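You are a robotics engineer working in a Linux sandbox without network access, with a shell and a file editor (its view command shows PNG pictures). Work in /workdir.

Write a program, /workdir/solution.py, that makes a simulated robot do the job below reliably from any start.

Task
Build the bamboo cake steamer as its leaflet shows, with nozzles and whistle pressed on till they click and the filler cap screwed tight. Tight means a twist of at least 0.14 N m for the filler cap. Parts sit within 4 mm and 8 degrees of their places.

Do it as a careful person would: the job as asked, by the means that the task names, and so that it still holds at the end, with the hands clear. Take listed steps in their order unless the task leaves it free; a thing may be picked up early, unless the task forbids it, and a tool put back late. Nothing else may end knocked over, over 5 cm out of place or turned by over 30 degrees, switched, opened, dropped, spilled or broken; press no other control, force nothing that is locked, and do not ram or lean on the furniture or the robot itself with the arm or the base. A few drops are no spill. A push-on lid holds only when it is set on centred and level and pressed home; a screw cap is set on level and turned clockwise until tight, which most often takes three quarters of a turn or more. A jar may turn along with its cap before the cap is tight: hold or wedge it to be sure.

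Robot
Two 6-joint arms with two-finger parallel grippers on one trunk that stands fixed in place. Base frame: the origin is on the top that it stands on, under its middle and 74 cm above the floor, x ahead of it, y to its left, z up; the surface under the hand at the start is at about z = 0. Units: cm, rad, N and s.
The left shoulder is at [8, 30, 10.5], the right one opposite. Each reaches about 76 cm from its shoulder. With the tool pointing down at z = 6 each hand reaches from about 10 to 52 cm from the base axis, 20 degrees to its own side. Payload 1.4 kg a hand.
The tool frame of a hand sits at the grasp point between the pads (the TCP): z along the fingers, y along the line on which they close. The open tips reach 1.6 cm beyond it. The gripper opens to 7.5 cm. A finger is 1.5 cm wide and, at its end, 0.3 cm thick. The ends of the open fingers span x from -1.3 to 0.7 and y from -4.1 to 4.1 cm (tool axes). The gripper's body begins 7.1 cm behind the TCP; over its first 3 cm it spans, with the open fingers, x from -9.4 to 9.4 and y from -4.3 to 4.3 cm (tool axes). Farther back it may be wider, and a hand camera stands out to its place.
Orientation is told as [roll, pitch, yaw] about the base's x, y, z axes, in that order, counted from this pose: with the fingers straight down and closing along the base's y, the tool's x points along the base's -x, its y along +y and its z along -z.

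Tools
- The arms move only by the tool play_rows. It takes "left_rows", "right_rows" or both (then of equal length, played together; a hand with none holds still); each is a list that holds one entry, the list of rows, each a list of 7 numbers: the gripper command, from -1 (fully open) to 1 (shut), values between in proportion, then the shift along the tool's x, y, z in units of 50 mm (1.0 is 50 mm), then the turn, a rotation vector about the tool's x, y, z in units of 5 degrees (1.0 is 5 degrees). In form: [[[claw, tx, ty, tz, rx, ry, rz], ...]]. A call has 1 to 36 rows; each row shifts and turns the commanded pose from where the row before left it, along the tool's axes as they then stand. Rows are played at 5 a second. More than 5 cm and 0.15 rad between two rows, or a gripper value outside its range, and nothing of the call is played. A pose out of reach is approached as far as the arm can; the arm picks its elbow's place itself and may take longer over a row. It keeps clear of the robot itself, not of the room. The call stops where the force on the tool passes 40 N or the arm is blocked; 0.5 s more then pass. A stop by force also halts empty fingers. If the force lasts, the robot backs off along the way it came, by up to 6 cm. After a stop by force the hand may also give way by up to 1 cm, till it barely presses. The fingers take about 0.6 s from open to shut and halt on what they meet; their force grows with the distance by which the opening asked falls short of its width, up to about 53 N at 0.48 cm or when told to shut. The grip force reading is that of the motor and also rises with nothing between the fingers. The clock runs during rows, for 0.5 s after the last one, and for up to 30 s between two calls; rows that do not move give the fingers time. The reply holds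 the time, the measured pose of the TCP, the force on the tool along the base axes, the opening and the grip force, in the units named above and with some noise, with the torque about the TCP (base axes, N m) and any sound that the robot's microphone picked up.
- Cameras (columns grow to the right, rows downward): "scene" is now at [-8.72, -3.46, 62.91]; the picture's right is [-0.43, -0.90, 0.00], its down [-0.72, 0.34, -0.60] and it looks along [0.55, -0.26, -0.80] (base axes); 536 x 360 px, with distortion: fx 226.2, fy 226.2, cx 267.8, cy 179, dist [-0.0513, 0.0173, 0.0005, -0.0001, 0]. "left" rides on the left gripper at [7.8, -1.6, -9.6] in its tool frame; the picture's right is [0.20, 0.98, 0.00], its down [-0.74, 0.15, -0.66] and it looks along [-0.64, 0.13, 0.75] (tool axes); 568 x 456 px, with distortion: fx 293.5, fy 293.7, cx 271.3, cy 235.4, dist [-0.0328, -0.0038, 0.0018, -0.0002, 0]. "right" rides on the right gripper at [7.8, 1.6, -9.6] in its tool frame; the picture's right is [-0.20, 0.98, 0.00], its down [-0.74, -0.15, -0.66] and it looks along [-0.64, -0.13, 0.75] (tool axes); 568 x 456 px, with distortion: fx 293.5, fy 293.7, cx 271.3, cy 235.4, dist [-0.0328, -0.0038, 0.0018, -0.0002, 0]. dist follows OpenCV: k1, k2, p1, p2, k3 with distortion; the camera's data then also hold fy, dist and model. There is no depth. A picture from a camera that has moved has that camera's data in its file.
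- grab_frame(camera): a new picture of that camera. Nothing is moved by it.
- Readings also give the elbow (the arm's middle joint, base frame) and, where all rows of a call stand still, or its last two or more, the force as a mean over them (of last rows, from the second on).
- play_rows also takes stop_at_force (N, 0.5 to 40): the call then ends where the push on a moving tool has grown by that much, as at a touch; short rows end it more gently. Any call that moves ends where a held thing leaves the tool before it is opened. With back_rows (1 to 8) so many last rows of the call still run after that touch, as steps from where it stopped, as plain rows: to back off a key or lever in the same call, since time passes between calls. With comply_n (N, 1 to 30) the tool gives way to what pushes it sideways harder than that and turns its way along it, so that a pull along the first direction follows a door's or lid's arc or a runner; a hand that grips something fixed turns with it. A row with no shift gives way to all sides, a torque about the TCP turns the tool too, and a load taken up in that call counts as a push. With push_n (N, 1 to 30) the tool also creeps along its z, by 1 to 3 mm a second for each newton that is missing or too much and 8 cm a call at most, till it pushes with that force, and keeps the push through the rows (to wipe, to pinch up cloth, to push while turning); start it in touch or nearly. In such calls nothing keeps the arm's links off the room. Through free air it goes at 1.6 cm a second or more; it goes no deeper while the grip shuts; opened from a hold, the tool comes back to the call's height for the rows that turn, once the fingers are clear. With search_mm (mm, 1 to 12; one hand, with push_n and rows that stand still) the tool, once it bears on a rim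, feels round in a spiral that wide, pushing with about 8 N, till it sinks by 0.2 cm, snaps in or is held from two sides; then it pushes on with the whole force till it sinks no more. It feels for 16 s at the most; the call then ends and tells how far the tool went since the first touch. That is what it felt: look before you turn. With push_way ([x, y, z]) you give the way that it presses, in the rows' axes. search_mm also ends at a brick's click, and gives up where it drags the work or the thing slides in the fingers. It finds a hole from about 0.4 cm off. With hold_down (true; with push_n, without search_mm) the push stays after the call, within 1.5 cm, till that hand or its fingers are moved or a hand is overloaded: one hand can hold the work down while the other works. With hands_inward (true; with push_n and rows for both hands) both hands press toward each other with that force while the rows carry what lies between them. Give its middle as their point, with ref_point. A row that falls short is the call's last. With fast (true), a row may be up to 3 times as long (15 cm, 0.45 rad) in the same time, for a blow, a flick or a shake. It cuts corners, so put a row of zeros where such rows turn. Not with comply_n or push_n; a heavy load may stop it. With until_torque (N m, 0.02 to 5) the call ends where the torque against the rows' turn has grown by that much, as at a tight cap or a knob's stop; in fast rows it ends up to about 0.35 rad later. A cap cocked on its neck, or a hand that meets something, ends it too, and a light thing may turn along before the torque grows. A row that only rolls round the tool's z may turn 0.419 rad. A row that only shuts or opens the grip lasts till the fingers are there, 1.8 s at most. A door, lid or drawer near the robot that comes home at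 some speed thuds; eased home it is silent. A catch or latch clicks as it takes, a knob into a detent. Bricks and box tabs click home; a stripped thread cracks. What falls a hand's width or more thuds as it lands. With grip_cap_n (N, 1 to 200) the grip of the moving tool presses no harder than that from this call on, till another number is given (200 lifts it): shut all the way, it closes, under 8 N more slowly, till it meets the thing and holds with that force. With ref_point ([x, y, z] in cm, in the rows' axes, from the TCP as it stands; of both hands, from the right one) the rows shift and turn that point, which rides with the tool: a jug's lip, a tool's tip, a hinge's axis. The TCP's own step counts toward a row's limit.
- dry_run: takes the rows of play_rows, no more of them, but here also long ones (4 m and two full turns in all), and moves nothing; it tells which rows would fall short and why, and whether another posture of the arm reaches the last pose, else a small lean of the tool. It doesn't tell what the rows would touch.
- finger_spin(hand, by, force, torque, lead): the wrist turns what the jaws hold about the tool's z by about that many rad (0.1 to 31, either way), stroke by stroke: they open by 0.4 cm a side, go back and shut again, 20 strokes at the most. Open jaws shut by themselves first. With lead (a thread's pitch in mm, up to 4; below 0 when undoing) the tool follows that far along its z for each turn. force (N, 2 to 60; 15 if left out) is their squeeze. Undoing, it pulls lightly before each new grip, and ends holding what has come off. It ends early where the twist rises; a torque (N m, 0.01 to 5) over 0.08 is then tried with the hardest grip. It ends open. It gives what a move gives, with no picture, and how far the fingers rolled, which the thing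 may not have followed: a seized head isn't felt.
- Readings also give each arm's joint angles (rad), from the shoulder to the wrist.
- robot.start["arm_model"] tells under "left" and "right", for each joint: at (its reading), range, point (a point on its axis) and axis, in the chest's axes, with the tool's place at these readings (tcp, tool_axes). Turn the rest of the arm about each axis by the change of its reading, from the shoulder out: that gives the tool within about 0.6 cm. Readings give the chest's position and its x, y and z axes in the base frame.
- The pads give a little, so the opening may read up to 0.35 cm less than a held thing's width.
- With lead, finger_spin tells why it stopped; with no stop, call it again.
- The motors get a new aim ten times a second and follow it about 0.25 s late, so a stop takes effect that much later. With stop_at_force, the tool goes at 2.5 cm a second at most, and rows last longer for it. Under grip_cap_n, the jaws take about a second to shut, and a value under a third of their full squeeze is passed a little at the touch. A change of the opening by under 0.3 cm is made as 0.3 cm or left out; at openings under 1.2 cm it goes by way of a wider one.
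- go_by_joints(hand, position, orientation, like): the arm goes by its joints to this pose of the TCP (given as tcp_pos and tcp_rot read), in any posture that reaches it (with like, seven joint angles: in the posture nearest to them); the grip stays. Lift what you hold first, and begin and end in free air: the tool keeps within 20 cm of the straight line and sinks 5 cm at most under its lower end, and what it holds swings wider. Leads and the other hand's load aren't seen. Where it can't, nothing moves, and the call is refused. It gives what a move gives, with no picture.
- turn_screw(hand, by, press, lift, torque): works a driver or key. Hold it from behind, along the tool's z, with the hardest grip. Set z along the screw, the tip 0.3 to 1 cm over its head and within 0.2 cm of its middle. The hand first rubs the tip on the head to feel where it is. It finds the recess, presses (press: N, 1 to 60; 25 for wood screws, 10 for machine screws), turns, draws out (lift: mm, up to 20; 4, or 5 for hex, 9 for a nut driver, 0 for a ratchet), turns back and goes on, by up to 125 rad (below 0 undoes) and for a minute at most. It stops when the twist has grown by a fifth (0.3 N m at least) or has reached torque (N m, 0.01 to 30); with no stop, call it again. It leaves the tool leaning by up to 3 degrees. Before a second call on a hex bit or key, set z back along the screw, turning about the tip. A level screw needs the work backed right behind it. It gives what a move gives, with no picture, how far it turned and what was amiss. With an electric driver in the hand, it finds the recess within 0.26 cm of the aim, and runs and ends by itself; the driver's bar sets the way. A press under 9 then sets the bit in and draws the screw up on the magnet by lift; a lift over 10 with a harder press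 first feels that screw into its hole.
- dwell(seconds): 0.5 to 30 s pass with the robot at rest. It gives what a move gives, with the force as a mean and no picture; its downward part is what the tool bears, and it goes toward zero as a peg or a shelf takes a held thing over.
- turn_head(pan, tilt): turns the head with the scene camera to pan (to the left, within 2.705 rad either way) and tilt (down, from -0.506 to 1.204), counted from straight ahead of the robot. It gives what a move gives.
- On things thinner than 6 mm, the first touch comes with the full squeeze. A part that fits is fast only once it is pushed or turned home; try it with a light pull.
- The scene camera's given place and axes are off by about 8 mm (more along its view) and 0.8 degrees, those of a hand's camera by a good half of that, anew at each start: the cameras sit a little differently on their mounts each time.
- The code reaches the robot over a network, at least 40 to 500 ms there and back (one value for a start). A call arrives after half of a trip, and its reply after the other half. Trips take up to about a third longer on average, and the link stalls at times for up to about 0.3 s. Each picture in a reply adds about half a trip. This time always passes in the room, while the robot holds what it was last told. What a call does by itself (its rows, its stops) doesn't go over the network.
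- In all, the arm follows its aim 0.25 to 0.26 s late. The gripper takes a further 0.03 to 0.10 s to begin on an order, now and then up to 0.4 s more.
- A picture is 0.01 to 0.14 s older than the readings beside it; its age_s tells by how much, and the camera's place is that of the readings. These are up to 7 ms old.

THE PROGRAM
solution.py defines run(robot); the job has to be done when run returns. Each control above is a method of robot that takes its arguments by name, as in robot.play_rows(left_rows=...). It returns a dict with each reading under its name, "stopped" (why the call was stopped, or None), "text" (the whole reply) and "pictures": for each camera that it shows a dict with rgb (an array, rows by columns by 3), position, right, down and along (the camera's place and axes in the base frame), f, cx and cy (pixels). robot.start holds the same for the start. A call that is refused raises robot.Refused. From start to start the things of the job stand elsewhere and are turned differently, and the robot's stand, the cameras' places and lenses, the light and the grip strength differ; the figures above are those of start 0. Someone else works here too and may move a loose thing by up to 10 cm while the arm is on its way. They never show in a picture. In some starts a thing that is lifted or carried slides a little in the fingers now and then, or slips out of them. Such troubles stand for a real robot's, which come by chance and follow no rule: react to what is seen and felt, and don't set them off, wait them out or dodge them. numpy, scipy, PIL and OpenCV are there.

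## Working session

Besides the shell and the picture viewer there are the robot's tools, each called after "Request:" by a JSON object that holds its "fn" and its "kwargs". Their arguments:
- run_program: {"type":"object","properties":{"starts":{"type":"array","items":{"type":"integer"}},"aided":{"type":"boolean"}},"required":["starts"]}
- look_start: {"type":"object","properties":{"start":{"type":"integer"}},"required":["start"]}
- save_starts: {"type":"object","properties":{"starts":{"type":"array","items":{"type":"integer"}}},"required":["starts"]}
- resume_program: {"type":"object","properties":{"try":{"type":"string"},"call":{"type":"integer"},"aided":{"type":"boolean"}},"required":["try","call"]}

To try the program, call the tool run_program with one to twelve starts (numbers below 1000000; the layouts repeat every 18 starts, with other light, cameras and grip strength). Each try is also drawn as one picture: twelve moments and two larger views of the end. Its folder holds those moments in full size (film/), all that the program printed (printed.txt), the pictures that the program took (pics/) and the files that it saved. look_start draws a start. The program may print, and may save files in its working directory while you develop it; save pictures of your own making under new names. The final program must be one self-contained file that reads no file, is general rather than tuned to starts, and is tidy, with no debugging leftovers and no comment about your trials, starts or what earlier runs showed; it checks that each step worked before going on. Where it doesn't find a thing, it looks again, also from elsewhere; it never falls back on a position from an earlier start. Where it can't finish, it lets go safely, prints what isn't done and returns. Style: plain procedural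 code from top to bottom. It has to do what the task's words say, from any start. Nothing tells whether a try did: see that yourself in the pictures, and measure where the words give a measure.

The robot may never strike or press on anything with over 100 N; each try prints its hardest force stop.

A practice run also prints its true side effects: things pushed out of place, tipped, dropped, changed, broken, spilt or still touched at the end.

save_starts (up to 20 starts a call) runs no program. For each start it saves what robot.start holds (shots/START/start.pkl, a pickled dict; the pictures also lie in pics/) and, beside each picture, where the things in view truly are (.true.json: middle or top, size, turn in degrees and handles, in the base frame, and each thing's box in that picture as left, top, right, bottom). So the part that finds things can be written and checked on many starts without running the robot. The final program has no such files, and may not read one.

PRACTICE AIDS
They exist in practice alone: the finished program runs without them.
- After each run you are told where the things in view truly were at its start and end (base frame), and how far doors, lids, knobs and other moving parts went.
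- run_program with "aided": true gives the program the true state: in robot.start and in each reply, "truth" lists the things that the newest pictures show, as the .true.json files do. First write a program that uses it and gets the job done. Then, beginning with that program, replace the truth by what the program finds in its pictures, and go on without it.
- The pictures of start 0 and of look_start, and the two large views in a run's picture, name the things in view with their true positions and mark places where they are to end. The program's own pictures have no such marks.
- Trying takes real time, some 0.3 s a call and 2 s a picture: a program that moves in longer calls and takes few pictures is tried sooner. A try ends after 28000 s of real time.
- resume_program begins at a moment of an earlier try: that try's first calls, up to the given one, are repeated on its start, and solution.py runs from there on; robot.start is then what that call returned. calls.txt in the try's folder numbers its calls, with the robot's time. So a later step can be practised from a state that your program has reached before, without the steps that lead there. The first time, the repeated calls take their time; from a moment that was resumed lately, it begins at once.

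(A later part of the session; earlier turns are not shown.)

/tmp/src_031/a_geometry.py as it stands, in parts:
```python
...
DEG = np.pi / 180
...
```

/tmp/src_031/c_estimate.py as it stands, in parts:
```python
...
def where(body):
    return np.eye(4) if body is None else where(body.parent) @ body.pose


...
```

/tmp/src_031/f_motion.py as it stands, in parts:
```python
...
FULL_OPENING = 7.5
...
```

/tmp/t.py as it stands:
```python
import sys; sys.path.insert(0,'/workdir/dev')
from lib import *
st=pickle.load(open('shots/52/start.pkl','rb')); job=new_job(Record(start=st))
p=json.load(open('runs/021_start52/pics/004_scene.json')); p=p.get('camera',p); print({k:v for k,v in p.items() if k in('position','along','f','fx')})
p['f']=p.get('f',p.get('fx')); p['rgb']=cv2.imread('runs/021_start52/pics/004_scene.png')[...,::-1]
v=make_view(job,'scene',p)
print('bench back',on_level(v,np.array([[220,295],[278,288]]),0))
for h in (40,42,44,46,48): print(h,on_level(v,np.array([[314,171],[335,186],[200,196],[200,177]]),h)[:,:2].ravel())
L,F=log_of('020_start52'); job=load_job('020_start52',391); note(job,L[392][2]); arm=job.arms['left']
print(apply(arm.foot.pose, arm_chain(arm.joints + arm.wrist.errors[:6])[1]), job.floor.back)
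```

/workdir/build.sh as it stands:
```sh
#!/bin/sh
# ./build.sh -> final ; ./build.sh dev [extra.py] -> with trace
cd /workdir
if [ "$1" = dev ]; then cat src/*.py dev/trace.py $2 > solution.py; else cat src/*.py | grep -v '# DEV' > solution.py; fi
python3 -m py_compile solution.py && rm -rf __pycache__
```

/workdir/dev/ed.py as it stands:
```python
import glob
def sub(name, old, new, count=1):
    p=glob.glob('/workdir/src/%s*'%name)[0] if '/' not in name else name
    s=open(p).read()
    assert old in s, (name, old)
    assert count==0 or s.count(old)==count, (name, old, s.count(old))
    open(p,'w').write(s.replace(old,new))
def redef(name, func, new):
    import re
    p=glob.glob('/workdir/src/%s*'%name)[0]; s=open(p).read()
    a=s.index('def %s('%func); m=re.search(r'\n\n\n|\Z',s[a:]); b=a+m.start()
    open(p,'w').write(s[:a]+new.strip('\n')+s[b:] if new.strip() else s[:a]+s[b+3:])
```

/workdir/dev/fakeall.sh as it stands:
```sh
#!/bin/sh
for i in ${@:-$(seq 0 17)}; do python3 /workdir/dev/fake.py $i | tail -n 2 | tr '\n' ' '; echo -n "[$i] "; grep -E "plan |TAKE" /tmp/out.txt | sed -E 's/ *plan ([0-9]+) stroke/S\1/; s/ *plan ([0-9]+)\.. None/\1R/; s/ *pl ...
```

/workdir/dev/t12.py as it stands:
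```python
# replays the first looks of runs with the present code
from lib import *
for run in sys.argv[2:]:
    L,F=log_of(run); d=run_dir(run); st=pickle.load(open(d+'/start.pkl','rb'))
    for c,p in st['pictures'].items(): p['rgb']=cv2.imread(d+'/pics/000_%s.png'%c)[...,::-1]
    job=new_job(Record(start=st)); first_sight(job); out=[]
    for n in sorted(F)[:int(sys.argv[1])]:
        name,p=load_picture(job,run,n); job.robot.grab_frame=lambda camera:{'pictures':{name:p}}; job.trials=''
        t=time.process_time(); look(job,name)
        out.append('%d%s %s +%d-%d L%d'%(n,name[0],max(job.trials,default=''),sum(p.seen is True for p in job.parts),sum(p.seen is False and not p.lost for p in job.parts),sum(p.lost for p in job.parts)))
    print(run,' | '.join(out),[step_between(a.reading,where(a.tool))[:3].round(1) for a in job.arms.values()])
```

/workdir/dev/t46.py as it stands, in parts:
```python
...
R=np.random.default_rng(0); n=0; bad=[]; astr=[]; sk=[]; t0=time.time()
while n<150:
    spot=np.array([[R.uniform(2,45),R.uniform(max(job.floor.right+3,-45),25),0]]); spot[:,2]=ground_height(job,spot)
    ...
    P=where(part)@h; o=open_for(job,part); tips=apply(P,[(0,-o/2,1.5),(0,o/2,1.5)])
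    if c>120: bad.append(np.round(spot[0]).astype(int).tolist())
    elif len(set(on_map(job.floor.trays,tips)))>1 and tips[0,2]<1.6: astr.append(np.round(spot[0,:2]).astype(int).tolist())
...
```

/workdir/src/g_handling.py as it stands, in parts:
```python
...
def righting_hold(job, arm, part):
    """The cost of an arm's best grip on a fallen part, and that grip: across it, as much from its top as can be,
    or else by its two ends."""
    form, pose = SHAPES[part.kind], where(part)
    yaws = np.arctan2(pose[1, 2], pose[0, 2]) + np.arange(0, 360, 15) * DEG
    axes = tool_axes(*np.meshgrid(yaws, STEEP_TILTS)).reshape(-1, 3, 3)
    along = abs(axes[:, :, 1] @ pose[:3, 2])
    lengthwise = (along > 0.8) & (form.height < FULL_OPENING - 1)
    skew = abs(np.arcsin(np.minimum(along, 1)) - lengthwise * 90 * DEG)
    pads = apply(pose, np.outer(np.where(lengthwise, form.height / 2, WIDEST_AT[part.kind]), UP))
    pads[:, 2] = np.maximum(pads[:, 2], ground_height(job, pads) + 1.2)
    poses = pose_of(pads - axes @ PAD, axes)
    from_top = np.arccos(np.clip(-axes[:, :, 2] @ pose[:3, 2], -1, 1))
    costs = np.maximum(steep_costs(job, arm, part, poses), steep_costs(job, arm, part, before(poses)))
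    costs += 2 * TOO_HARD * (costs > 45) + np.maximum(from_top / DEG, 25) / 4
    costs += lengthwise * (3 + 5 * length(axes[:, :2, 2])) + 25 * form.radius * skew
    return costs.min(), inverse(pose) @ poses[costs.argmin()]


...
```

```bash
cd /workdir/dev; sed -e 's/while n<150/while n<40/' -e 's/^    if c>120: bad/    print(np.round(spot[0,:2]),"c %.0f a %.0f tilt %.0f"%(c,np.arcsin(min(1,abs(h[2,1])))\/DEG,180-lean_of(P)\/DEG))\n    if c>120: bad/' t46.py > /tmp/t.py; python3 /tmp/t.py 025_start87 nozzle > /tmp/o2.txt; python3 /tmp/t.py 025_start87 nozzle /tmp/src_031 > /tmp/o1.txt; paste /tmp/o2.txt /tmp/o1.txt | head -40
```

```text
[ 29. -25.] c 33 a 15 tilt 32	[ 29. -25.] c 34 a 0 tilt 24
[ 3. 12.] c 18 a 0 tilt 40	[ 3. 12.] c 18 a 0 tilt 40
[28.  6.] c 40 a 73 tilt 44	[28.  6.] c 36 a 81 tilt 8
[42. 12.] c 64 a 15 tilt 0	[42. 12.] c 195 a 0 tilt 0
[ 39. -42.] c 49 a 0 tilt 36	[ 39. -42.] c 49 a 0 tilt 36
[10. 16.] c 35 a 0 tilt 8	[10. 16.] c 34 a 0 tilt 12
[ 15. -15.] c 23 a 0 tilt 20	[ 15. -15.] c 23 a 0 tilt 20
[7. 2.] c 59 a 73 tilt 36	[7. 2.] c 70 a 81 tilt 32
[ 28. -18.] c 32 a 15 tilt 32	[ 28. -18.] c 32 a 81 tilt 32
[44.  3.] c 34 a 0 tilt 28	[44.  3.] c 34 a 0 tilt 28
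[ 32. -17.] c 39 a 30 tilt 32	[ 32. -17.] c 51 a 81 tilt 4
[ 15. -10.] c 24 a 0 tilt 12	[ 15. -10.] c 24 a 0 tilt 12
[ 42. -19.] c 49 a 73 tilt 20	[ 42. -19.] c 51 a 81 tilt 4
[ 17. -17.] c 36 a 81 tilt 8	[ 17. -17.] c 32 a 81 tilt 16
[12. -1.] c 35 a 81 tilt 8	[12. -1.] c 31 a 81 tilt 8
[12. 16.] c 37 a 0 tilt 40	[12. 16.] c 34 a 0 tilt 40
[ 16. -34.] c 48 a 73 tilt 20	[ 16. -34.] c 45 a 81 tilt 8
[ 36. -28.] c 33 a 15 tilt 32	[ 36. -28.] c 35 a 0 tilt 32
[ 19. -30.] c 69 a 81 tilt 0	[ 19. -30.] c 30 a 81 tilt 0
[ 43. -19.] c 50 a 73 tilt 24	[ 43. -19.] c 49 a 81 tilt 32
[21. 22.] c 37 a 30 tilt 32	[21. 22.] c 33 a 81 tilt 28
[45. 21.] c 26 a 0 tilt 0	[45. 21.] c 26 a 0 tilt 0
[ 35. -10.] c 62 a 81 tilt 16	[ 35. -10.] c 57 a 81 tilt 16
[ 36. -15.] c 33 a 81 tilt 0	[ 36. -15.] c 28 a 81 tilt 0
[33. 20.] c 22 a 0 tilt 44	[33. 20.] c 22 a 0 tilt 44
[33. 20.] c 12 a 0 tilt 60	[33. 20.] c 12 a 0 tilt 60
[ 3. 16.] c 25 a 0 tilt 32	[ 3. 16.] c 25 a 0 tilt 32
[ 43. -34.] c 41 a 73 tilt 4	[ 43. -34.] c 19 a 0 tilt 28
[ 23. -28.] c 67 a 44 tilt 28	[ 23. -28.] c 34 a 0 tilt 36
[ 25. -13.] c 17 a 0 tilt 32	[ 25. -13.] c 17 a 0 tilt 32
[4. 7.] c 32 a 15 tilt 40	[4. 7.] c 35 a 0 tilt 36
[3. 8.] c 37 a 30 tilt 40	[3. 8.] c 33 a 81 tilt 32
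[ 42. -39.] c 24 a 0 tilt 32	[ 42. -39.] c 24 a 0 tilt 32
[21. 23.] c 21 a 0 tilt 24	[21. 23.] c 20 a 0 tilt 24
[ 13. -27.] c 270 a 15 tilt 20	[ 13. -27.] c 299 a 81 tilt 44
[26. 12.] c 36 a 81 tilt 12	[26. 12.] c 31 a 81 tilt 12
[ 14. -16.] c 19 a 0 tilt 36	[ 14. -16.] c 19 a 0 tilt 36
[29. 22.] c 39 a 0 tilt 40	[29. 22.] c 39 a 0 tilt 40
[26. -3.] c 59 a 30 tilt 28	[26. -3.] c 33 a 0 tilt 12
[  8. -16.] c 41 a 81 tilt 12	[  8. -16.] c 27 a 0 tilt 40
```

```bash
cd /workdir && python3 - <<'E'
exec(open('/workdir/dev/ed.py').read())
sub('g_','''    along = abs(axes[:, :, 1] @ pose[:3, 2])
    lengthwise = (along > 0.8) & (form.height < FULL_OPENING - 1)
    skew = abs(np.arcsin(np.minimum(along, 1)) - lengthwise * 90 * DEG)
''','''    slant = np.arcsin(np.minimum(abs(axes[:, :, 1] @ pose[:3, 2]), 1))
    lengthwise = (slant > 68 * DEG) & (form.height < FULL_OPENING - 1)
    skew = np.where(lengthwise, slant.max() - slant, slant)
''')
sub('g_','25 * form.radius * skew','50 * form.radius * skew')
E
cd dev; (python3 t46.py 025_start87 nozzle > /tmp/o1.txt & python3 t46.py 025_start87 stopper; wait; cat /tmp/o1.txt); cat x4.py; cat pre.sh
```

```text
025_start87 stopper unreachable 9 [[13, -27, 0], [44, 10, 0], [16, -31, 0], [6, -44, 0], [33, 24, 0], [13, -43, 0], [13, -33, 0], [15, -28, 0], [13, -27, 0]] astride 5 [[23, -7], [27, -2], [36, -38], [18, -18], [37, -38]] skew>10 30 >20 14 0.49s
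025_start87 nozzle unreachable 7 [[13, -27, 0], [14, 4, 0], [14, 16, 0], [27, -44, 0], [5, -43, 0], [6, -44, 0], [13, -33, 0]] astride 2 [[19, -30], [26, -3]] skew>10 33 >20 10 0.54s
# mimics slips: opens the fingers for a moment during some carries
MOST_STEPS, PATIENCE = 70, 2300
_R = np.random.default_rng(sum(i * ord(c) for i, c in enumerate(__import__('os').getcwd())))
_S.slips = set(_R.choice(np.arange(2, 21), 3, replace=False).tolist()); _S.takes = 0; _S.slip = False
def _took(r, job, arm, part, hold):
    if not part.fallen:
        _S.takes += 1; _S.slip = _S.takes in _S.slips
_wrap('take', post=_took)
_ga = _Robot.__getattr__
def _ga2(s, name):
    f = _ga(s, name)
    def call(**k):
        if name == 'play_rows' and _S.slip and _S.job.busy.held:
            arm = _S.job.busy; rows = [list(r) for r in k.get(arm.hand + '_rows', [[]])[0]]
            if len(rows) > 7:
                _S.slip = False; i = int(_R.integers(1, min(len(rows) - 5, 11)))
                for r in rows[i:i + 4]: r[0] = float(max(1 - 2 * (arm.opening + 1.3) / 7.5, -1))
                k[arm.hand + '_rows'] = [rows]; say('==== DROP', _id(_S.job, arm.held), _S.n, 'row', i, 'of', len(rows))
        return f(**k)
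    return call
_Robot.__getattr__ = _ga2
#!/bin/sh
# preflight of the built solution.py
cd /workdir/dev && BUILT=1 python3 t12.py 8 014_start24 2>&1 | tail -n 4 | cut -c1-250; grep -q "DEV TRACE" ../solution.py && ./fakeall.sh ${1:-2} 2>&1 | tail -n 4 | cut -c1-200
```

```bash
cd /workdir && ./build.sh dev dev/x4.py && dev/pre.sh 4; rm -rf /tmp/src_036; cp -r src /tmp/src_036; df -h /workdir | tail -1
```

```text
014_start24 4s  +21-0 L0 | 6l 3.0 +3-0 L0 | 8l 4.0 +4-0 L0 | 10l 0.9 +3-0 L0 | 12l 2.0 +3-0 L0 | 14l 2.0 +3-0 L0 | 17r 0 +0-0 L0 | 19r 0 +0-0 L0 [array([-1. ,  0.3, -0.8]), array([0., 0., 0.])]
The steamer is built. [4] 8:lde 2:rwh 3:rca S264:lno 5:rno 6:rno 17:rno 3:rro 0:rcu 0:rcu 0:rcu 1:lcu 0:ltu 0:ltu 0:ltu 1:ltu 0:lst 1:rst 0:rst 1:rst 
/dev/vda        252G  7.3G   74G   9% /
```

```bash
cd /workdir && cat dev/fakeall.sh; grep -n -i "setback" /tmp/out*.txt | head
```

```text
#!/bin/sh
for i in ${@:-$(seq 0 17)}; do python3 /workdir/dev/fake.py $i | tail -n 2 | tr '\n' ' '; echo -n "[$i] "; grep -E "plan |TAKE" /tmp/out.txt | sed -E 's/ *plan ([0-9]+) stroke/S\1/; s/ *plan ([0-9]+)\.. None/\1R/; s/ *plan ([0-9]+)\..*/\1/; s/ *TAKE (.)[a-z]+ ([a-z]{2}).*/:\1\2 /' | tr -d '\n'; echo; done
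```

Request:
{"fn": "run_program", "kwargs": {"starts": [164,166,167,169,171,172,176,177,180,181,184,195], "aided": true}}

```text
start 164: the program ran to its end; ended at 1380 s after 630 calls; force stops 0; side effects: none; picture: runs/036_start164/film.png
truly, at the start (base frame, cm): steamer boiler middle [31.4, 12.3, 4.0], turned 80.0 degrees; steam deck middle [27.3, 45.1, 2.6], turned -84.0 degrees; sieve cup middle [29.5, -7.9, 2.0], turned 15.0 degrees; bamboo tube middle [41.2, 57.4, 3.5], turned -84.0 degrees; tube stopper middle [40.3, -9.2, 2.0], turned -90.0 degrees; sieve cup middle [32.3, -16.4, 2.0], turned -90.0 degrees; bamboo tube middle [41.9, 50.2, 3.5], turned -84.0 degrees; tube stopper middle [40.3, -16.4, 2.0], turned -90.0 degrees; sieve cup middle [23.3, -15.0, 2.0], turned -17.0 degrees; bamboo tube middle [42.6, 43.0, 3.5], turned -84.0 degrees; tube stopper middle [40.3, -23.6, 2.0], turned -90.0 degrees; sieve cup middle [32.3, -30.8, 2.0], turned -90.0 degrees; bamboo tube middle [46.0, 10.7, 3.1], turned -104.0 degrees; tube stopper middle [40.3, -30.8, 2.0], turned -90.0 degrees; push rod middle [48.1, -28.0, 4.5], turned -90.0 degrees; steam nozzle middle [14.5, -13.9, 1.6], turned 132.0 degrees
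truly, at the end (base frame, cm): steamer boiler middle [31.4, 12.3, 4.0], turned 79.0 degrees; steam deck middle [31.4, 12.2, 9.4], turned -101.0 degrees; sieve cup middle [26.0, 3.3, 11.5], turned -1.0 degrees; bamboo tube middle [27.3, 9.7, 15.0], turned -163.0 degrees; tube stopper middle [29.8, 22.6, 18.9], turned -96.0 degrees; sieve cup middle [29.8, 22.6, 11.5], turned -71.0 degrees; bamboo tube middle [26.1, 3.3, 15.0], turned -165.0 degrees; tube stopper middle [28.7, 16.1, 18.9], turned -77.0 degrees; sieve cup middle [28.6, 16.1, 11.5], turned 24.0 degrees; bamboo tube middle [29.8, 22.7, 15.0], turned -129.0 degrees; tube stopper middle [26.0, 3.3, 18.9], turned -1.0 degrees; sieve cup middle [27.3, 9.6, 11.5], turned 112.0 degrees; bamboo tube middle [28.6, 16.0, 15.0], turned -43.0 degrees; tube stopper middle [27.4, 9.7, 18.9], turned 10.0 degrees; push rod middle [35.2, 6.4, 12.4], turned -78.0 degrees; steam nozzle middle [29.8, 22.6, 9.9], turned -170.0 degrees
Setback: the whistle has slipped out of the fingers
Setback: the cup has slipped out of the fingers
Setback: the cup has slipped out of the fingers
Setback: a cup is nowhere to be seen
The steamer is built.

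start 166: the program ran to its end; ended at 2423 s after 1113 calls; force stops 0; side effects: none; picture: runs/036_start166/film.png
truly, at the start (base frame, cm): steamer boiler middle [32.1, 6.0, 4.0], turned 149.0 degrees; steam deck middle [22.1, 42.8, 2.6], turned -92.0 degrees; sieve cup middle [27.3, -14.2, 2.0], turned -90.0 degrees; bamboo tube middle [37.4, 53.2, 3.5], turned -92.0 degrees; tube stopper middle [35.3, -14.2, 2.0], turned -90.0 degrees; sieve cup middle [9.8, -15.1, 1.6], turned -8.0 degrees; bamboo tube middle [37.2, 46.0, 3.5], turned -92.0 degrees; tube stopper middle [35.3, -21.4, 2.0], turned -90.0 degrees; sieve cup middle [27.6, -27.2, 2.0], turned 82.0 degrees; bamboo tube middle [37.0, 38.8, 3.5], turned -92.0 degrees; tube stopper middle [35.3, -28.6, 2.0], turned -90.0 degrees; sieve cup middle [27.3, -35.8, 2.0], turned -90.0 degrees; bamboo tube middle [40.8, 33.2, 3.5], turned -82.0 degrees; tube stopper middle [35.3, -35.8, 2.0], turned -90.0 degrees; push rod middle [43.1, -33.0, 4.5], turned -90.0 degrees; steam nozzle middle [24.1, -20.8, 2.0], turned 29.0 degrees
truly, at the end (base frame, cm): steamer boiler middle [32.1, 6.0, 4.0], turned 149.0 degrees; steam deck middle [32.0, 6.0, 9.4], turned 149.0 degrees; sieve cup middle [42.4, 4.0, 11.5], turned -71.0 degrees; bamboo tube middle [58.3, 48.6, 1.9], turned -47.0 degrees; tube stopper middle [42.4, 4.0, 18.9], turned -72.0 degrees; sieve cup middle [36.7, 7.5, 11.5], turned 50.0 degrees; bamboo tube middle [31.1, 10.9, 15.0], turned 157.0 degrees; tube stopper middle [25.5, 14.5, 18.9], turned -40.0 degrees; sieve cup middle [31.1, 10.8, 11.5], turned 113.0 degrees; bamboo tube middle [42.5, 4.0, 15.0], turned -149.0 degrees; tube stopper middle [31.2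, 11.0, 18.9], turned -31.0 degrees; sieve cup middle [25.5, 14.3, 11.5], turned 11.0 degrees; bamboo tube middle [25.5, 14.4, 15.0], turned -117.0 degrees; tube stopper middle [35.3, -35.8, 2.0], turned -90.0 degrees; push rod middle [25.2, 4.5, 12.4], turned -16.0 degrees; steam nozzle middle [42.4, 3.9, 9.9], turned 57.0 degrees
Setback: the cap has slipped out of the fingers
Setback: the tube has slipped out of the fingers
Setback: the tube has slipped out of the fingers
Setback: a tube is nowhere to be seen
Setback: a tube is nowhere to be seen
Setback: a tube is nowhere to be seen
Setback: a tube is nowhere to be seen
Setback: a tube is nowhere to be seen
Setback: a tube is nowhere to be seen
Setback: a tube is nowhere to be seen
Setback: a tube is nowhere to be seen
Setback: a tube is nowhere to be seen
Not done: tube, stopper

start 167: the program ran to its end; ended at 1118 s after 613 calls; force stops 0; side effects: none; picture: runs/036_start167/film.png
truly, at the start (base frame, cm): steamer boiler middle [33.9, 15.9, 4.0], turned -92.0 degrees; steam deck middle [26.6, 48.8, 2.6], turned -83.0 degrees; sieve cup middle [11.9, -7.2, 1.6], turned -101.0 degrees; tube stopper middle [40.3, -4.2, 2.0], turned -90.0 degrees; sieve cup middle [31.0, -15.7, 2.0], turned 103.0 degrees; bamboo tube middle [41.0, 54.3, 3.5], turned -83.0 degrees; tube stopper middle [40.3, -11.4, 2.0], turned -90.0 degrees; sieve cup middle [17.6, -18.5, 1.6], turned 110.0 degrees; bamboo tube middle [41.9, 47.2, 3.5], turned -83.0 degrees; tube stopper middle [40.3, -18.6, 2.0], turned -90.0 degrees; sieve cup middle [32.3, -25.8, 2.0], turned -90.0 degrees; bamboo tube middle [50.6, 16.0, 3.1], turned 108.0 degrees; tube stopper middle [40.3, -25.8, 2.0], turned -90.0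 degrees; push rod middle [48.1, -23.0, 4.5], turned -90.0 degrees; steam nozzle middle [31.9, -8.3, 2.0], turned -79.0 degrees; steam nozzle middle [24.1, -8.4, 2.0], turned -77.0 degrees
truly, at the end (base frame, cm): steamer boiler middle [33.9, 15.9, 4.0], turned -92.0 degrees; steam deck middle [33.8, 16.0, 9.4], turned -92.0 degrees; sieve cup middle [30.6, 26.1, 11.5], turned -36.0 degrees; bamboo tube middle [29.8, 6.4, 15.0], turned -57.0 degrees; tube stopper middle [30.6, 26.2, 18.9], turned -53.0 degrees; sieve cup middle [30.1, 13.0, 11.5], turned 142.0 degrees; bamboo tube middle [30.0, 12.9, 15.0], turned 158.0 degrees; tube stopper middle [30.3, 19.4, 18.9], turned -102.0 degrees; sieve cup middle [30.3, 19.4, 11.5], turned 153.0 degrees; bamboo tube middle [30.4, 19.5, 15.0], turned -171.0 degrees; tube stopper middle [29.9, 12.9, 18.9], turned -111.0 degrees; sieve cup middle [29.7, 6.3, 11.5], turned -44.0 degrees; bamboo tube middle [30.6, 26.2, 15.0], turned 121.0 degrees; tube stopper middle [29.7, 6.3, 18.9], turned -43.0 degrees; push rod middle [38.3, 10.8, 12.4], turned -38.0 degrees; steam nozzle middle [30.6, 26.1, 9.9], turned -39.0 degrees
Setback: the tube has slipped out of the fingers
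Setback: the tube has slipped out of the fingers
Setback: the stopper has slipped out of the fingers
The steamer is built.

start 169: the program ran to its end; ended at 1610 s after 664 calls; force stops 0; side effects: none; picture: runs/036_start169/film.png
truly, at the start (base frame, cm): steamer boiler middle [29.8, -24.2, 4.0], turned -9.0 degrees; steam deck middle [26.7, 5.2, 2.6], turned -83.0 degrees; sieve cup middle [28.4, -46.9, 2.0], turned 95.0 degrees; bamboo tube middle [40.2, 17.8, 3.5], turned -83.0 degrees; tube stopper middle [40.3, -49.2, 2.0], turned -90.0 degrees; sieve cup middle [9.1, -47.7, 1.6], turned -161.0 degrees; bamboo tube middle [41.1, 10.6, 3.5], turned -83.0 degrees; tube stopper middle [40.3, -56.4, 2.0], turned -90.0 degrees; sieve cup middle [16.8, -68.7, 1.6], turned -169.0 degrees; bamboo tube middle [42.0, 3.5, 3.5], turned -83.0 degrees; tube stopper middle [40.3, -63.6, 2.0], turned -90.0 degrees; sieve cup middle [32.3, -70.8, 2.0], turned -90.0 degrees; bamboo tube middle [39.5, -4.1, 3.5], turned 123.0 degrees; tube stopper middle [40.3, -70.8, 2.0], turned -90.0 degrees; push rod middle [48.1, -68.0, 4.5], turned -90.0 degrees; steam nozzle middle [21.8, -50.4, 2.0], turned -30.0 degrees
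truly, at the end (base frame, cm): steamer boiler middle [29.8, -24.0, 4.0], turned -9.0 degrees; steam deck middle [29.9, -23.9, 9.4], turned 171.0 degrees; sieve cup middle [28.4, -46.9, 2.0], turned 95.0 degrees; bamboo tube middle [40.2, 17.8, 3.5], turned -83.0 degrees; tube stopper middle [46.9, -51.2, 2.0], turned -90.0 degrees; sieve cup middle [9.1, -47.7, 1.6], turned -161.0 degrees; bamboo tube middle [41.1, 10.6, 3.5], turned -83.0 degrees; tube stopper middle [40.3, -56.4, 2.0], turned -90.0 degrees; sieve cup middle [16.8, -68.7, 1.6], turned -169.0 degrees; bamboo tube middle [42.0, 3.5, 3.5], turned -83.0 degrees; tube stopper middle [40.3, -63.6, 2.0], turned -90.0 degrees; bamboo tube middle [39.5, -4.1, 3.5], turned 123.0 degrees; tube stopper middle [40.3, -70.8, 2.0], turned -90.0 degrees; push rod middle [48.1, -68.0, 4.5], turned -90.0 degrees; steam nozzle middle [21.8, -50.4, 2.0], turned -31.0 degrees; steam nozzle middle [27.4, -59.3, 2.0], turned 115.0 degrees
ound the cap
Setback: things have changed round the cap
Setback: things have changed round the cap
Setback: the fingers did not get round the cap
Setback: the fingers did not get round the cap
Setback: things have changed round the cap
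Setback: the fingers did not get round the cap
Setback: things have changed round the cap
Setback: the fingers did not get round the cap
Setback: things have changed round the cap
Setback: the fingers did not get round the cap
Setback: there is no clear way for the arm
Setback: the fingers did not get round the cap
Setback: things have changed round the cap
Setback: a cap is nowhere to be seen
Setback: no arm gets the cap to its place
Setback: no arm gets at the fallen cap
Setback: a cap is nowhere to be seen
Setback: a cap is nowhere to be seen
Setback: a cap is nowhere to be seen
Setback: a cap is nowhere to be seen
Setback: the cap has slipped out of the fingers
Setback: no arm can turn the cap
Setback: no arm can turn the cap
Setback: no arm can turn the cap
Setback: no arm can turn the cap
Setback: no arm can turn the cap
Setback: no arm can turn the cap
Setback: no arm can turn the cap
Setback: no arm can turn the cap
Setback: no arm can turn the cap
Setback: no arm can turn the cap
Setback: no arm can turn the cap
Setback: no arm can turn the cap
Setback: no arm can turn the cap
Setback: no arm can turn the cap
Setback: no arm can turn the cap
Setback: no arm can turn the cap
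Setback: no arm can turn the cap
Setback: no arm can turn the cap
Setback: no arm can turn the cap
Setback: no arm can turn the cap
Setback: no arm can turn the cap
Setback: no arm can turn the cap
Setback: no arm can turn the cap
Setback: no arm can turn the cap
Setback: no arm can turn the cap
Setback: no arm can turn the cap
Setback: no arm can turn the cap
Setback: no arm can turn the cap
Setback: no arm can turn the cap
Setback: no arm can turn the cap
Setback: no arm can turn the cap
Setback: no arm can turn the cap
Setback: no arm can turn the cap
Setback: no arm can turn the cap
Setback: no arm can turn the cap
Setback: no arm can turn the cap
Setback: no arm can turn the cap
Setback: no arm can turn the cap
Setback: no arm can turn the cap
Setback: no arm can turn the cap
Setback: no arm can turn the cap
Setback: no arm can turn the cap
Setback: no arm can turn the cap
Setback: no arm can turn the cap
Not done: tightening, nozzle, nozzle, nozzle, nozzle, rod, cup, cup, cup, cup, tube, tube, tube, tube, stopper, stopper, stopper, stopper

start 171: the program ran to its end; ended at 1124 s after 596 calls; force stops 0; side effects: none; picture: runs/036_start171/film.png
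truly, at the start (base frame, cm): steamer boiler middle [22.3, 2.5, 4.0], turned 31.0 degrees; steam deck middle [24.8, 35.8, 2.6], turned -94.0 degrees; sieve cup middle [12.5, -17.0, 1.6], turned -39.0 degrees; bamboo tube middle [40.6, 45.5, 3.5], turned -94.0 degrees; tube stopper middle [35.3, -19.2, 2.0], turned -90.0 degrees; sieve cup middle [27.3, -26.4, 2.0], turned -90.0 degrees; bamboo tube middle [40.0, 38.3, 3.5], turned -94.0 degrees; tube stopper middle [35.3, -26.4, 2.0], turned -90.0 degrees; sieve cup middle [27.3, -33.6, 2.0], turned -90.0 degrees; bamboo tube middle [39.5, 31.1, 3.5], turned -94.0 degrees; tube stopper middle [35.3, -33.6, 2.0], turned -90.0 degrees; sieve cup middle [27.3, -40.8, 2.0], turned -90.0 degrees; bamboo tube middle [44.5, 13.1, 3.1], turned -125.0 degrees; tube stopper middle [35.3, -40.8, 2.0], turned -90.0 degrees; push rod middle [43.1, -38.0, 4.5], turned -90.0 degrees; steam nozzle middle [24.6, -19.5, 2.0], turned -110.0 degrees
truly, at the end (base frame, cm): steamer boiler middle [22.3, 2.5, 4.0], turned 31.0 degrees; steam deck middle [22.1, 2.5, 9.4], turned -149.0 degrees; sieve cup middle [17.5, 3.9, 11.5], turned -61.0 degrees; bamboo tube middle [28.8, 10.8, 15.0], turned -162.0 degrees; tube stopper middle [17.5, 3.8, 18.9], turned -118.0 degrees; sieve cup middle [11.8, 0.5, 11.5], turned -102.0 degrees; bamboo tube middle [11.8, 0.5, 15.0], turned 172.0 degrees; tube stopper middle [28.9, 10.7, 18.9], turned -67.0 degrees; sieve cup middle [28.8, 10.8, 11.5], turned 6.0 degrees; bamboo tube middle [23.1, 7.3, 15.0], turned -154.0 degrees; tube stopper middle [11.9, 0.6, 18.9], turned -38.0 degrees; sieve cup middle [23.1, 7.3, 11.5], turned -40.0 degrees; bamboo tube middle [17.4, 3.8, 15.0], turned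 -146.0 degrees; tube stopper middle [23.1, 7.4, 18.9], turned 31.0 degrees; push rod middle [20.3, -4.1, 12.4], turned -57.0 degrees; steam nozzle middle [28.7, 10.7, 9.9], turned -32.0 degrees
Setback: the nozzle has slipped out of the fingers
Setback: things have changed round the nozzle
Setback: the cup has slipped out of the fingers
Setback: the stopper has slipped out of the fingers
Setback: things have changed round the stopper
The steamer is built.

start 172: the program ran to its end; ended at 1126 s after 615 calls; force stops 0; side effects: none; picture: runs/036_start172/film.png
truly, at the start (base frame, cm): steamer boiler middle [34.8, 10.6, 4.0], turned 162.0 degrees; steam deck middle [27.9, 45.6, 2.6], turned -96.0 degrees; sieve cup middle [30.9, -8.2, 2.0], turned -70.0 degrees; bamboo tube middle [43.8, 54.9, 3.5], turned -96.0 degrees; tube stopper middle [40.3, -9.2, 2.0], turned -90.0 degrees; sieve cup middle [32.2, -22.2, 2.0], turned -73.0 degrees; bamboo tube middle [43.1, 47.7, 3.5], turned -96.0 degrees; tube stopper middle [40.3, -16.4, 2.0], turned -90.0 degrees; sieve cup middle [10.2, -7.5, 1.6], turned 141.0 degrees; bamboo tube middle [42.4, 40.6, 3.5], turned -96.0 degrees; tube stopper middle [40.3, -23.6, 2.0], turned -90.0 degrees; sieve cup middle [32.3, -30.8, 2.0], turned -90.0 degrees; bamboo tube middle [38.5, 27.1, 3.1], turned -2.0 degrees; tube stopper middle [40.3, -30.8, 2.0], turned -90.0 degrees; push rod middle [48.1, -28.0, 4.5], turned -90.0 degrees; steam nozzle middle [23.1, -12.2, 2.0], turned -42.0 degrees
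truly, at the end (base frame, cm): steamer boiler middle [34.8, 10.6, 4.0], turned 162.0 degrees; steam deck middle [34.8, 10.6, 9.4], turned -19.0 degrees; sieve cup middle [24.3, 10.3, 11.5], turned -66.0 degrees; bamboo tube middle [43.2, 4.1, 15.0], turned -123.0 degrees; tube stopper middle [24.2, 10.3, 18.9], turned -88.0 degrees; sieve cup middle [43.2, 4.1, 11.5], turned 4.0 degrees; bamboo tube middle [24.2, 10.3, 15.0], turned 176.0 degrees; tube stopper middle [43.2, 4.0, 18.9], turned -44.0 degrees; sieve cup middle [30.5, 8.2, 11.5], turned 6.0 degrees; bamboo tube middle [36.8, 6.1, 15.0], turned -95.0 degrees; tube stopper middle [36.8, 6.2, 18.9], turned -19.0 degrees; sieve cup middle [36.8, 6.1, 11.5], turned -90.0 degrees; bamboo tube middle [30.5, 8.3, 15.0], turned -79.0 degrees; tube stopper middle [30.5, 8.3, 18.9], turned -4.0 degrees; push rod middle [41.1, 13.6, 12.4], turned 55.0 degrees; filler cap middle [28.1, 17.1, 9.5], turned 109.0 degrees
Setback: the cap has slipped out of the fingers
Setback: the nozzle has slipped out of the fingers
Setback: the rod has slipped out of the fingers
Setback: a move was cut short
The steamer is built.

start 176: the program ran to its end; ended at 1294 s after 652 calls; force stops 0; side effects: none; picture: runs/036_start176/film.png
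truly, at the start (base frame, cm): steamer boiler middle [23.3, 16.9, 4.0], turned 84.0 degrees; steam deck middle [21.4, 51.0, 2.6], turned -84.0 degrees; sieve cup middle [19.2, -17.6, 2.0], turned -155.0 degrees; bamboo tube middle [35.2, 63.3, 3.5], turned -84.0 degrees; tube stopper middle [35.3, -4.2, 2.0], turned -90.0 degrees; sieve cup middle [27.3, -11.4, 2.0], turned -90.0 degrees; bamboo tube middle [36.0, 56.2, 3.5], turned -84.0 degrees; tube stopper middle [35.3, -11.4, 2.0], turned -90.0 degrees; sieve cup middle [26.6, -18.0, 2.0], turned 76.0 degrees; bamboo tube middle [36.7, 49.0, 3.5], turned -84.0 degrees; tube stopper middle [35.3, -18.6, 2.0], turned -90.0 degrees; sieve cup middle [27.3, -25.8, 2.0], turned -90.0 degrees; bamboo tube middle [41.7, 20.1, 3.1], turned -91.0 degrees; tube stopper middle [35.3, -25.8, 2.0], turned -90.0 degrees; push rod middle [43.1, -23.0, 4.5], turned -90.0 degrees; steam nozzle middle [25.7, -4.9, 2.0], turned -117.0 degrees
truly, at the end (base frame, cm): steamer boiler middle [23.3, 16.9, 4.0], turned 84.0 degrees; steam deck middle [23.4, 17.0, 9.4], turned 84.0 degrees; sieve cup middle [25.9, 6.9, 11.5], turned -160.0 degrees; bamboo tube middle [27.4, 20.0, 15.0], turned 164.0 degrees; tube stopper middle [26.6, 13.3, 18.9], turned -116.0 degrees; sieve cup middle [28.1, 26.5, 11.5], turned -3.0 degrees; bamboo tube middle [25.9, 7.0, 15.0], turned 176.0 degrees; tube stopper middle [27.5, 19.9, 18.9], turned -92.0 degrees; sieve cup middle [26.6, 13.3, 11.5], turned 54.0 degrees; bamboo tube middle [28.0, 26.4, 15.0], turned -35.0 degrees; tube stopper middle [28.1, 26.4, 18.9], turned -74.0 degrees; sieve cup middle [27.4, 19.9, 11.5], turned -87.0 degrees; bamboo tube middle [26.7, 13.4, 15.0], turned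 -102.0 degrees; tube stopper middle [25.8, 6.9, 18.9], turned -66.0 degrees; push rod middle [19.2, 22.5, 12.4], turned -48.0 degrees; steam nozzle middle [26.6, 13.4, 9.9], turned -149.0 degrees
Setback: things have changed round the whistle
Setback: the nozzle has slipped out of the fingers
Setback: the cup has slipped out of the fingers
Setback: the tube has slipped out of the fingers
Setback: the fingers did not get round the tube
Setback: the fingers did not get round the tube
The steamer is built.

start 177: the program ran to its end; ended at 990 s after 556 calls; force stops 0; side effects: none; picture: runs/036_start177/film.png
truly, at the start (base frame, cm): steamer boiler middle [27.6, 10.0, 4.0], turned 21.0 degrees; steam deck middle [24.5, 42.2, 2.6], turned -85.0 degrees; sieve cup middle [31.8, -13.9, 2.0], turned 97.0 degrees; bamboo tube middle [38.5, 54.2, 3.5], turned -85.0 degrees; tube stopper middle [40.3, -9.2, 2.0], turned -90.0 degrees; sieve cup middle [14.4, -6.8, 1.6], turned 162.0 degrees; bamboo tube middle [39.1, 47.0, 3.5], turned -85.0 degrees; tube stopper middle [40.3, -16.4, 2.0], turned -90.0 degrees; sieve cup middle [25.6, -24.4, 2.0], turned 3.0 degrees; bamboo tube middle [39.8, 39.9, 3.5], turned -85.0 degrees; tube stopper middle [40.3, -23.6, 2.0], turned -90.0 degrees; sieve cup middle [32.3, -30.8, 2.0], turned -90.0 degrees; bamboo tube middle [51.1, 8.5, 3.1], turned -94.0 degrees; tube stopper middle [40.3, -30.8, 2.0], turned -90.0 degrees; push rod middle [48.1, -28.0, 4.5], turned -90.0 degrees; steam nozzle middle [13.8, -20.0, 1.6], turned 4.0 degrees
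truly, at the end (base frame, cm): steamer boiler middle [27.7, 10.0, 4.0], turned 21.0 degrees; steam deck middle [27.7, 10.0, 9.4], turned -159.0 degrees; sieve cup middle [29.6, 14.6, 11.5], turned 160.0 degrees; bamboo tube middle [23.4, 12.4, 15.0], turned -126.0 degrees; tube stopper middle [35.8, 16.9, 18.9], turned -38.0 degrees; sieve cup middle [35.7, 16.9, 11.5], turned -136.0 degrees; bamboo tube middle [35.8, 16.9, 15.0], turned -139.0 degrees; tube stopper middle [29.6, 14.6, 18.9], turned -117.0 degrees; sieve cup middle [17.2, 9.9, 11.5], turned 73.0 degrees; bamboo tube middle [29.6, 14.7, 15.0], turned 171.0 degrees; tube stopper middle [23.5, 12.4, 18.9], turned -67.0 degrees; sieve cup middle [23.4, 12.3, 11.5], turned -18.0 degrees; bamboo tube middle [17.2, 10.0, 15.0], turned -60.0 degrees; tube stopper middle [17.3, 10.1, 18.9], turned -18.0 degrees; push rod middle [24.7, 3.7, 12.4], turned -32.0 degrees; steam nozzle middle [23.4, 12.2, 9.9], turned -56.0 degrees
Setback: the tube has slipped out of the fingers
Setback: the tube has slipped out of the fingers
Setback: the stopper has slipped out of the fingers
The steamer is built.

start 180: the program ran to its end; ended at 1450 s after 640 calls; force stops 0; side effects: none; picture: runs/036_start180/film.png
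truly, at the start (base frame, cm): steamer boiler middle [36.0, -33.8, 4.0], turned 176.0 degrees; steam deck middle [20.8, 1.5, 2.6], turned -83.0 degrees; sieve cup middle [12.2, -49.2, 1.6], turned -105.0 degrees; bamboo tube middle [34.4, 14.0, 3.5], turned -83.0 degrees; tube stopper middle [40.3, -49.2, 2.0], turned -90.0 degrees; sieve cup middle [32.3, -56.4, 2.0], turned -90.0 degrees; bamboo tube middle [35.3, 6.9, 3.5], turned -83.0 degrees; tube stopper middle [40.3, -56.4, 2.0], turned -90.0 degrees; sieve cup middle [14.3, -62.0, 1.6], turned -72.0 degrees; bamboo tube middle [36.1, -0.3, 3.5], turned -83.0 degrees; tube stopper middle [40.3, -63.6, 2.0], turned -90.0 degrees; sieve cup middle [32.3, -70.8, 2.0], turned -90.0 degrees; bamboo tube middle [50.9, -15.2, 3.1], turned 93.0 degrees; tube stopper middle [40.3, -70.8, 2.0], turned -90.0 degrees; push rod middle [48.1, -68.0, 4.5], turned -90.0 degrees; steam nozzle middle [26.2, -47.0, 2.0], turned 55.0 degrees
truly, at the end (base frame, cm): steamer boiler middle [36.0, -33.8, 4.0], turned 176.0 degrees; steam deck middle [36.2, -33.7, 9.4], turned 176.0 degrees; sieve cup middle [39.7, -30.4, 11.5], turned -58.0 degrees; bamboo tube middle [46.3, -30.8, 15.0], turned 174.0 degrees; tube stopper middle [46.2, -30.8, 18.9], turned -107.0 degrees; sieve cup middle [46.3, -30.8, 11.5], turned -104.0 degrees; bamboo tube middle [26.5, -29.5, 15.0], turned -116.0 degrees; tube stopper middle [39.6, -30.3, 18.9], turned -71.0 degrees; sieve cup middle [33.1, -29.8, 11.5], turned 4.0 degrees; bamboo tube middle [39.6, -30.3, 15.0], turned -168.0 degrees; tube stopper middle [33.0, -29.9, 18.9], turned -25.0 degrees; sieve cup middle [26.5, -29.5, 11.5], turned -15.0 degrees; bamboo tube middle [33.1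, -29.9, 15.0], turned 87.0 degrees; tube stopper middle [26.5, -29.4, 18.9], turned -24.0 degrees; push rod middle [30.8, -38.2, 12.4], turned 24.0 degrees; steam nozzle middle [33.1, -29.9, 9.9], turned 108.0 degrees
Setback: the cap has slipped out of the fingers
Setback: the nozzle has slipped out of the fingers
Setback: the rod has slipped out of the fingers
The steamer is built.

start 181: the program ran to its end; ended at 2457 s after 1027 calls; force stops 0; side effects: none; picture: runs/036_start181/film.png
truly, at the start (base frame, cm): steamer boiler middle [35.5, 18.1, 4.0], turned -89.0 degrees; steam deck middle [26.0, 49.0, 2.6], turned -88.0 degrees; sieve cup middle [32.3, -4.2, 2.0], turned -90.0 degrees; bamboo tube middle [40.7, 60.2, 3.5], turned -88.0 degrees; tube stopper middle [40.3, -4.2, 2.0], turned -90.0 degrees; sieve cup middle [16.4, -0.4, 1.6], turned -56.0 degrees; bamboo tube middle [40.9, 53.0, 3.5], turned -88.0 degrees; tube stopper middle [40.3, -11.4, 2.0], turned -90.0 degrees; sieve cup middle [25.2, -13.5, 2.0], turned 1.0 degrees; bamboo tube middle [41.1, 45.8, 3.5], turned -88.0 degrees; tube stopper middle [40.3, -18.6, 2.0], turned -90.0 degrees; sieve cup middle [32.3, -25.8, 2.0], turned -90.0 degrees; bamboo tube middle [47.7, 18.4, 3.1], turned 177.0 degrees; tube stopper middle [40.3, -25.8, 2.0], turned -90.0 degrees; push rod middle [48.1, -23.0, 4.5], turned -90.0 degrees; steam nozzle middle [31.8, -14.5, 2.0], turned 20.0 degrees
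truly, at the end (base frame, cm): steamer boiler middle [35.5, 18.1, 4.0], turned -89.0 degrees; steam deck middle [35.5, 18.1, 9.4], turned -89.0 degrees; sieve cup middle [32.3, -4.2, 2.0], turned -90.0 degrees; bamboo tube middle [40.7, 60.2, 3.5], turned -88.0 degrees; tube stopper middle [40.3, -4.2, 2.0], turned -90.0 degrees; sieve cup middle [16.4, -0.4, 1.6], turned -56.0 degrees; bamboo tube middle [40.9, 53.0, 3.5], turned -88.0 degrees; tube stopper middle [40.3, -11.4, 2.0], turned -90.0 degrees; sieve cup middle [25.2, -13.5, 2.0], turned 1.0 degrees; bamboo tube middle [41.1, 45.8, 3.5], turned -88.0 degrees; tube stopper middle [40.3, -18.6, 2.0], turned -90.0 degrees; sieve cup middle [32.3, -25.8, 2.0], turned -90.0 degrees; bamboo tube middle [19.9, 8.9, 3.1], turned 97.0 degrees; tube stopper middle [40.3, -25.8, 2.0], turned -90.0 degrees; push rod middle [48.1, -23.0, 4.5], turned -90.0 degrees; steam nozzle middle [31.8, -14.5, 2.0], turned 20.0 degrees
Setback: the cap has slipped out of the fingers
Setback: a cap is nowhere to be seen
Setback: there is no clear way for the arm
Setback: the cap does not lie as it seemed to
Setback: no arm gets at the fallen cap
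Setback: a cap is nowhere to be seen
Setback: a cap is nowhere to be seen
Setback: a cap is nowhere to be seen
Setback: a cap is nowhere to be seen
Setback: a cap is nowhere to be seen
Setback: a cap is nowhere to be seen
Setback: a cap is nowhere to be seen
Setback: a cap is nowhere to be seen
Setback: a cap is nowhere to be seen
Setback: a cap is nowhere to be seen
Setback: a cap is nowhere to be seen
Setback: a cap is nowhere to be seen
Setback: a cap is nowhere to be seen
Not done: cap, tightening, nozzle, nozzle, nozzle, nozzle, rod, cup, cup, cup, cup, tube, tube, tube, tube, stopper, stopper, stopper, stopper

start 184: the program ran to its end; ended at 1362 s after 644 calls; force stops 0; side effects: none; picture: runs/036_start184/film.png
truly, at the start (base frame, cm): steamer boiler middle [32.1, 6.0, 4.0], turned 149.0 degrees; steam deck middle [22.1, 42.8, 2.6], turned -92.0 degrees; sieve cup middle [27.3, -14.2, 2.0], turned -90.0 degrees; bamboo tube middle [37.4, 53.2, 3.5], turned -92.0 degrees; tube stopper middle [35.3, -14.2, 2.0], turned -90.0 degrees; sieve cup middle [9.8, -15.1, 1.6], turned -8.0 degrees; bamboo tube middle [37.2, 46.0, 3.5], turned -92.0 degrees; tube stopper middle [35.3, -21.4, 2.0], turned -90.0 degrees; sieve cup middle [27.6, -27.2, 2.0], turned 82.0 degrees; bamboo tube middle [37.0, 38.8, 3.5], turned -92.0 degrees; tube stopper middle [35.3, -28.6, 2.0], turned -90.0 degrees; sieve cup middle [27.3, -35.8, 2.0], turned -90.0 degrees; bamboo tube middle [40.8, 33.2, 3.5], turned -82.0 degrees; tube stopper middle [35.3, -35.8, 2.0], turned -90.0 degrees; push rod middle [43.1, -33.0, 4.5], turned -90.0 degrees; steam nozzle middle [24.1, -20.8, 2.0], turned 29.0 degrees
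truly, at the end (base frame, cm): steamer boiler middle [32.2, 6.1, 4.0], turned 148.0 degrees; steam deck middle [32.2, 6.1, 9.4], turned -33.0 degrees; sieve cup middle [33.1, 1.3, 11.5], turned 120.0 degrees; bamboo tube middle [33.1, 1.4, 15.0], turned -143.0 degrees; tube stopper middle [33.1, 1.4, 18.9], turned -62.0 degrees; sieve cup middle [38.6, -2.2, 11.5], turned 58.0 degrees; bamboo tube middle [22.0, 8.7, 15.0], turned 130.0 degrees; tube stopper middle [27.3, 4.7, 18.9], turned -130.0 degrees; sieve cup middle [21.9, 8.5, 11.5], turned 165.0 degrees; bamboo tube middle [38.5, -2.1, 15.0], turned -134.0 degrees; tube stopper middle [38.6, -2.1, 18.9], turned -80.0 degrees; sieve cup middle [27.5, 4.8, 11.5], turned -52.0 degrees; bamboo tube middle [27.3, 4.8, 15.0], turned -88.0 degrees; tube stopper middle [22.0, 8.7, 18.9], turned -1.0 degrees; push rod middle [39.0, 7.5, 12.4], turned -34.0 degrees; steam nozzle middle [21.9, 8.4, 9.9], turned 83.0 degrees
Setback: the nozzle has slipped out of the fingers
Setback: the cup has slipped out of the fingers
Setback: things have changed round the cup
Setback: the stopper has slipped out of the fingers
The steamer is built.

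start 195: the program ran to its end; ended at 1243 s after 626 calls; force stops 0; side effects: none; picture: runs/036_start195/film.png
truly, at the start (base frame, cm): steamer boiler middle [27.6, 10.0, 4.0], turned 21.0 degrees; steam deck middle [24.5, 42.2, 2.6], turned -85.0 degrees; sieve cup middle [31.8, -13.9, 2.0], turned 97.0 degrees; bamboo tube middle [38.5, 54.2, 3.5], turned -85.0 degrees; tube stopper middle [40.3, -9.2, 2.0], turned -90.0 degrees; sieve cup middle [14.4, -6.8, 1.6], turned 162.0 degrees; bamboo tube middle [39.1, 47.0, 3.5], turned -85.0 degrees; tube stopper middle [40.3, -16.4, 2.0], turned -90.0 degrees; sieve cup middle [25.6, -24.4, 2.0], turned 3.0 degrees; bamboo tube middle [39.8, 39.9, 3.5], turned -85.0 degrees; tube stopper middle [40.3, -23.6, 2.0], turned -90.0 degrees; sieve cup middle [32.3, -30.8, 2.0], turned -90.0 degrees; bamboo tube middle [51.1, 8.5, 3.1], turned -94.0 degrees; tube stopper middle [40.3, -30.8, 2.0], turned -90.0 degrees; push rod middle [48.1, -28.0, 4.5], turned -90.0 degrees; steam nozzle middle [13.8, -20.0, 1.6], turned 4.0 degrees
truly, at the end (base frame, cm): steamer boiler middle [27.7, 10.0, 4.0], turned 21.0 degrees; steam deck middle [27.7, 10.0, 9.4], turned -160.0 degrees; sieve cup middle [35.8, 16.9, 11.5], turned 124.0 degrees; bamboo tube middle [23.4, 12.5, 15.0], turned -174.0 degrees; tube stopper middle [35.6, 16.9, 18.9], turned -75.0 degrees; sieve cup middle [17.1, 10.0, 11.5], turned -168.0 degrees; bamboo tube middle [35.7, 16.9, 15.0], turned -146.0 degrees; tube stopper middle [29.7, 14.4, 18.9], turned -118.0 degrees; sieve cup middle [23.4, 12.3, 11.5], turned 53.0 degrees; bamboo tube middle [17.1, 10.0, 15.0], turned -165.0 degrees; tube stopper middle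 [17.1, 10.0, 18.9], turned 3.0 degrees; sieve cup middle [29.6, 14.5, 11.5], turned -82.0 degrees; bamboo tube middle [29.7, 14.5, 15.0], turned -67.0 degrees; tube stopper middle [23.5, 12.4, 18.9], turned -41.0 degrees; push rod middle [24.7, 3.9, 12.4], turned -83.0 degrees; steam nozzle middle [35.7, 16.9, 9.9], turned 51.0 degrees
Setback: things have changed round the nozzle
Setback: the nozzle has slipped out of the fingers
Setback: the rod has slipped out of the fingers
Setback: the rod has slipped out of the fingers
The steamer is built.
```

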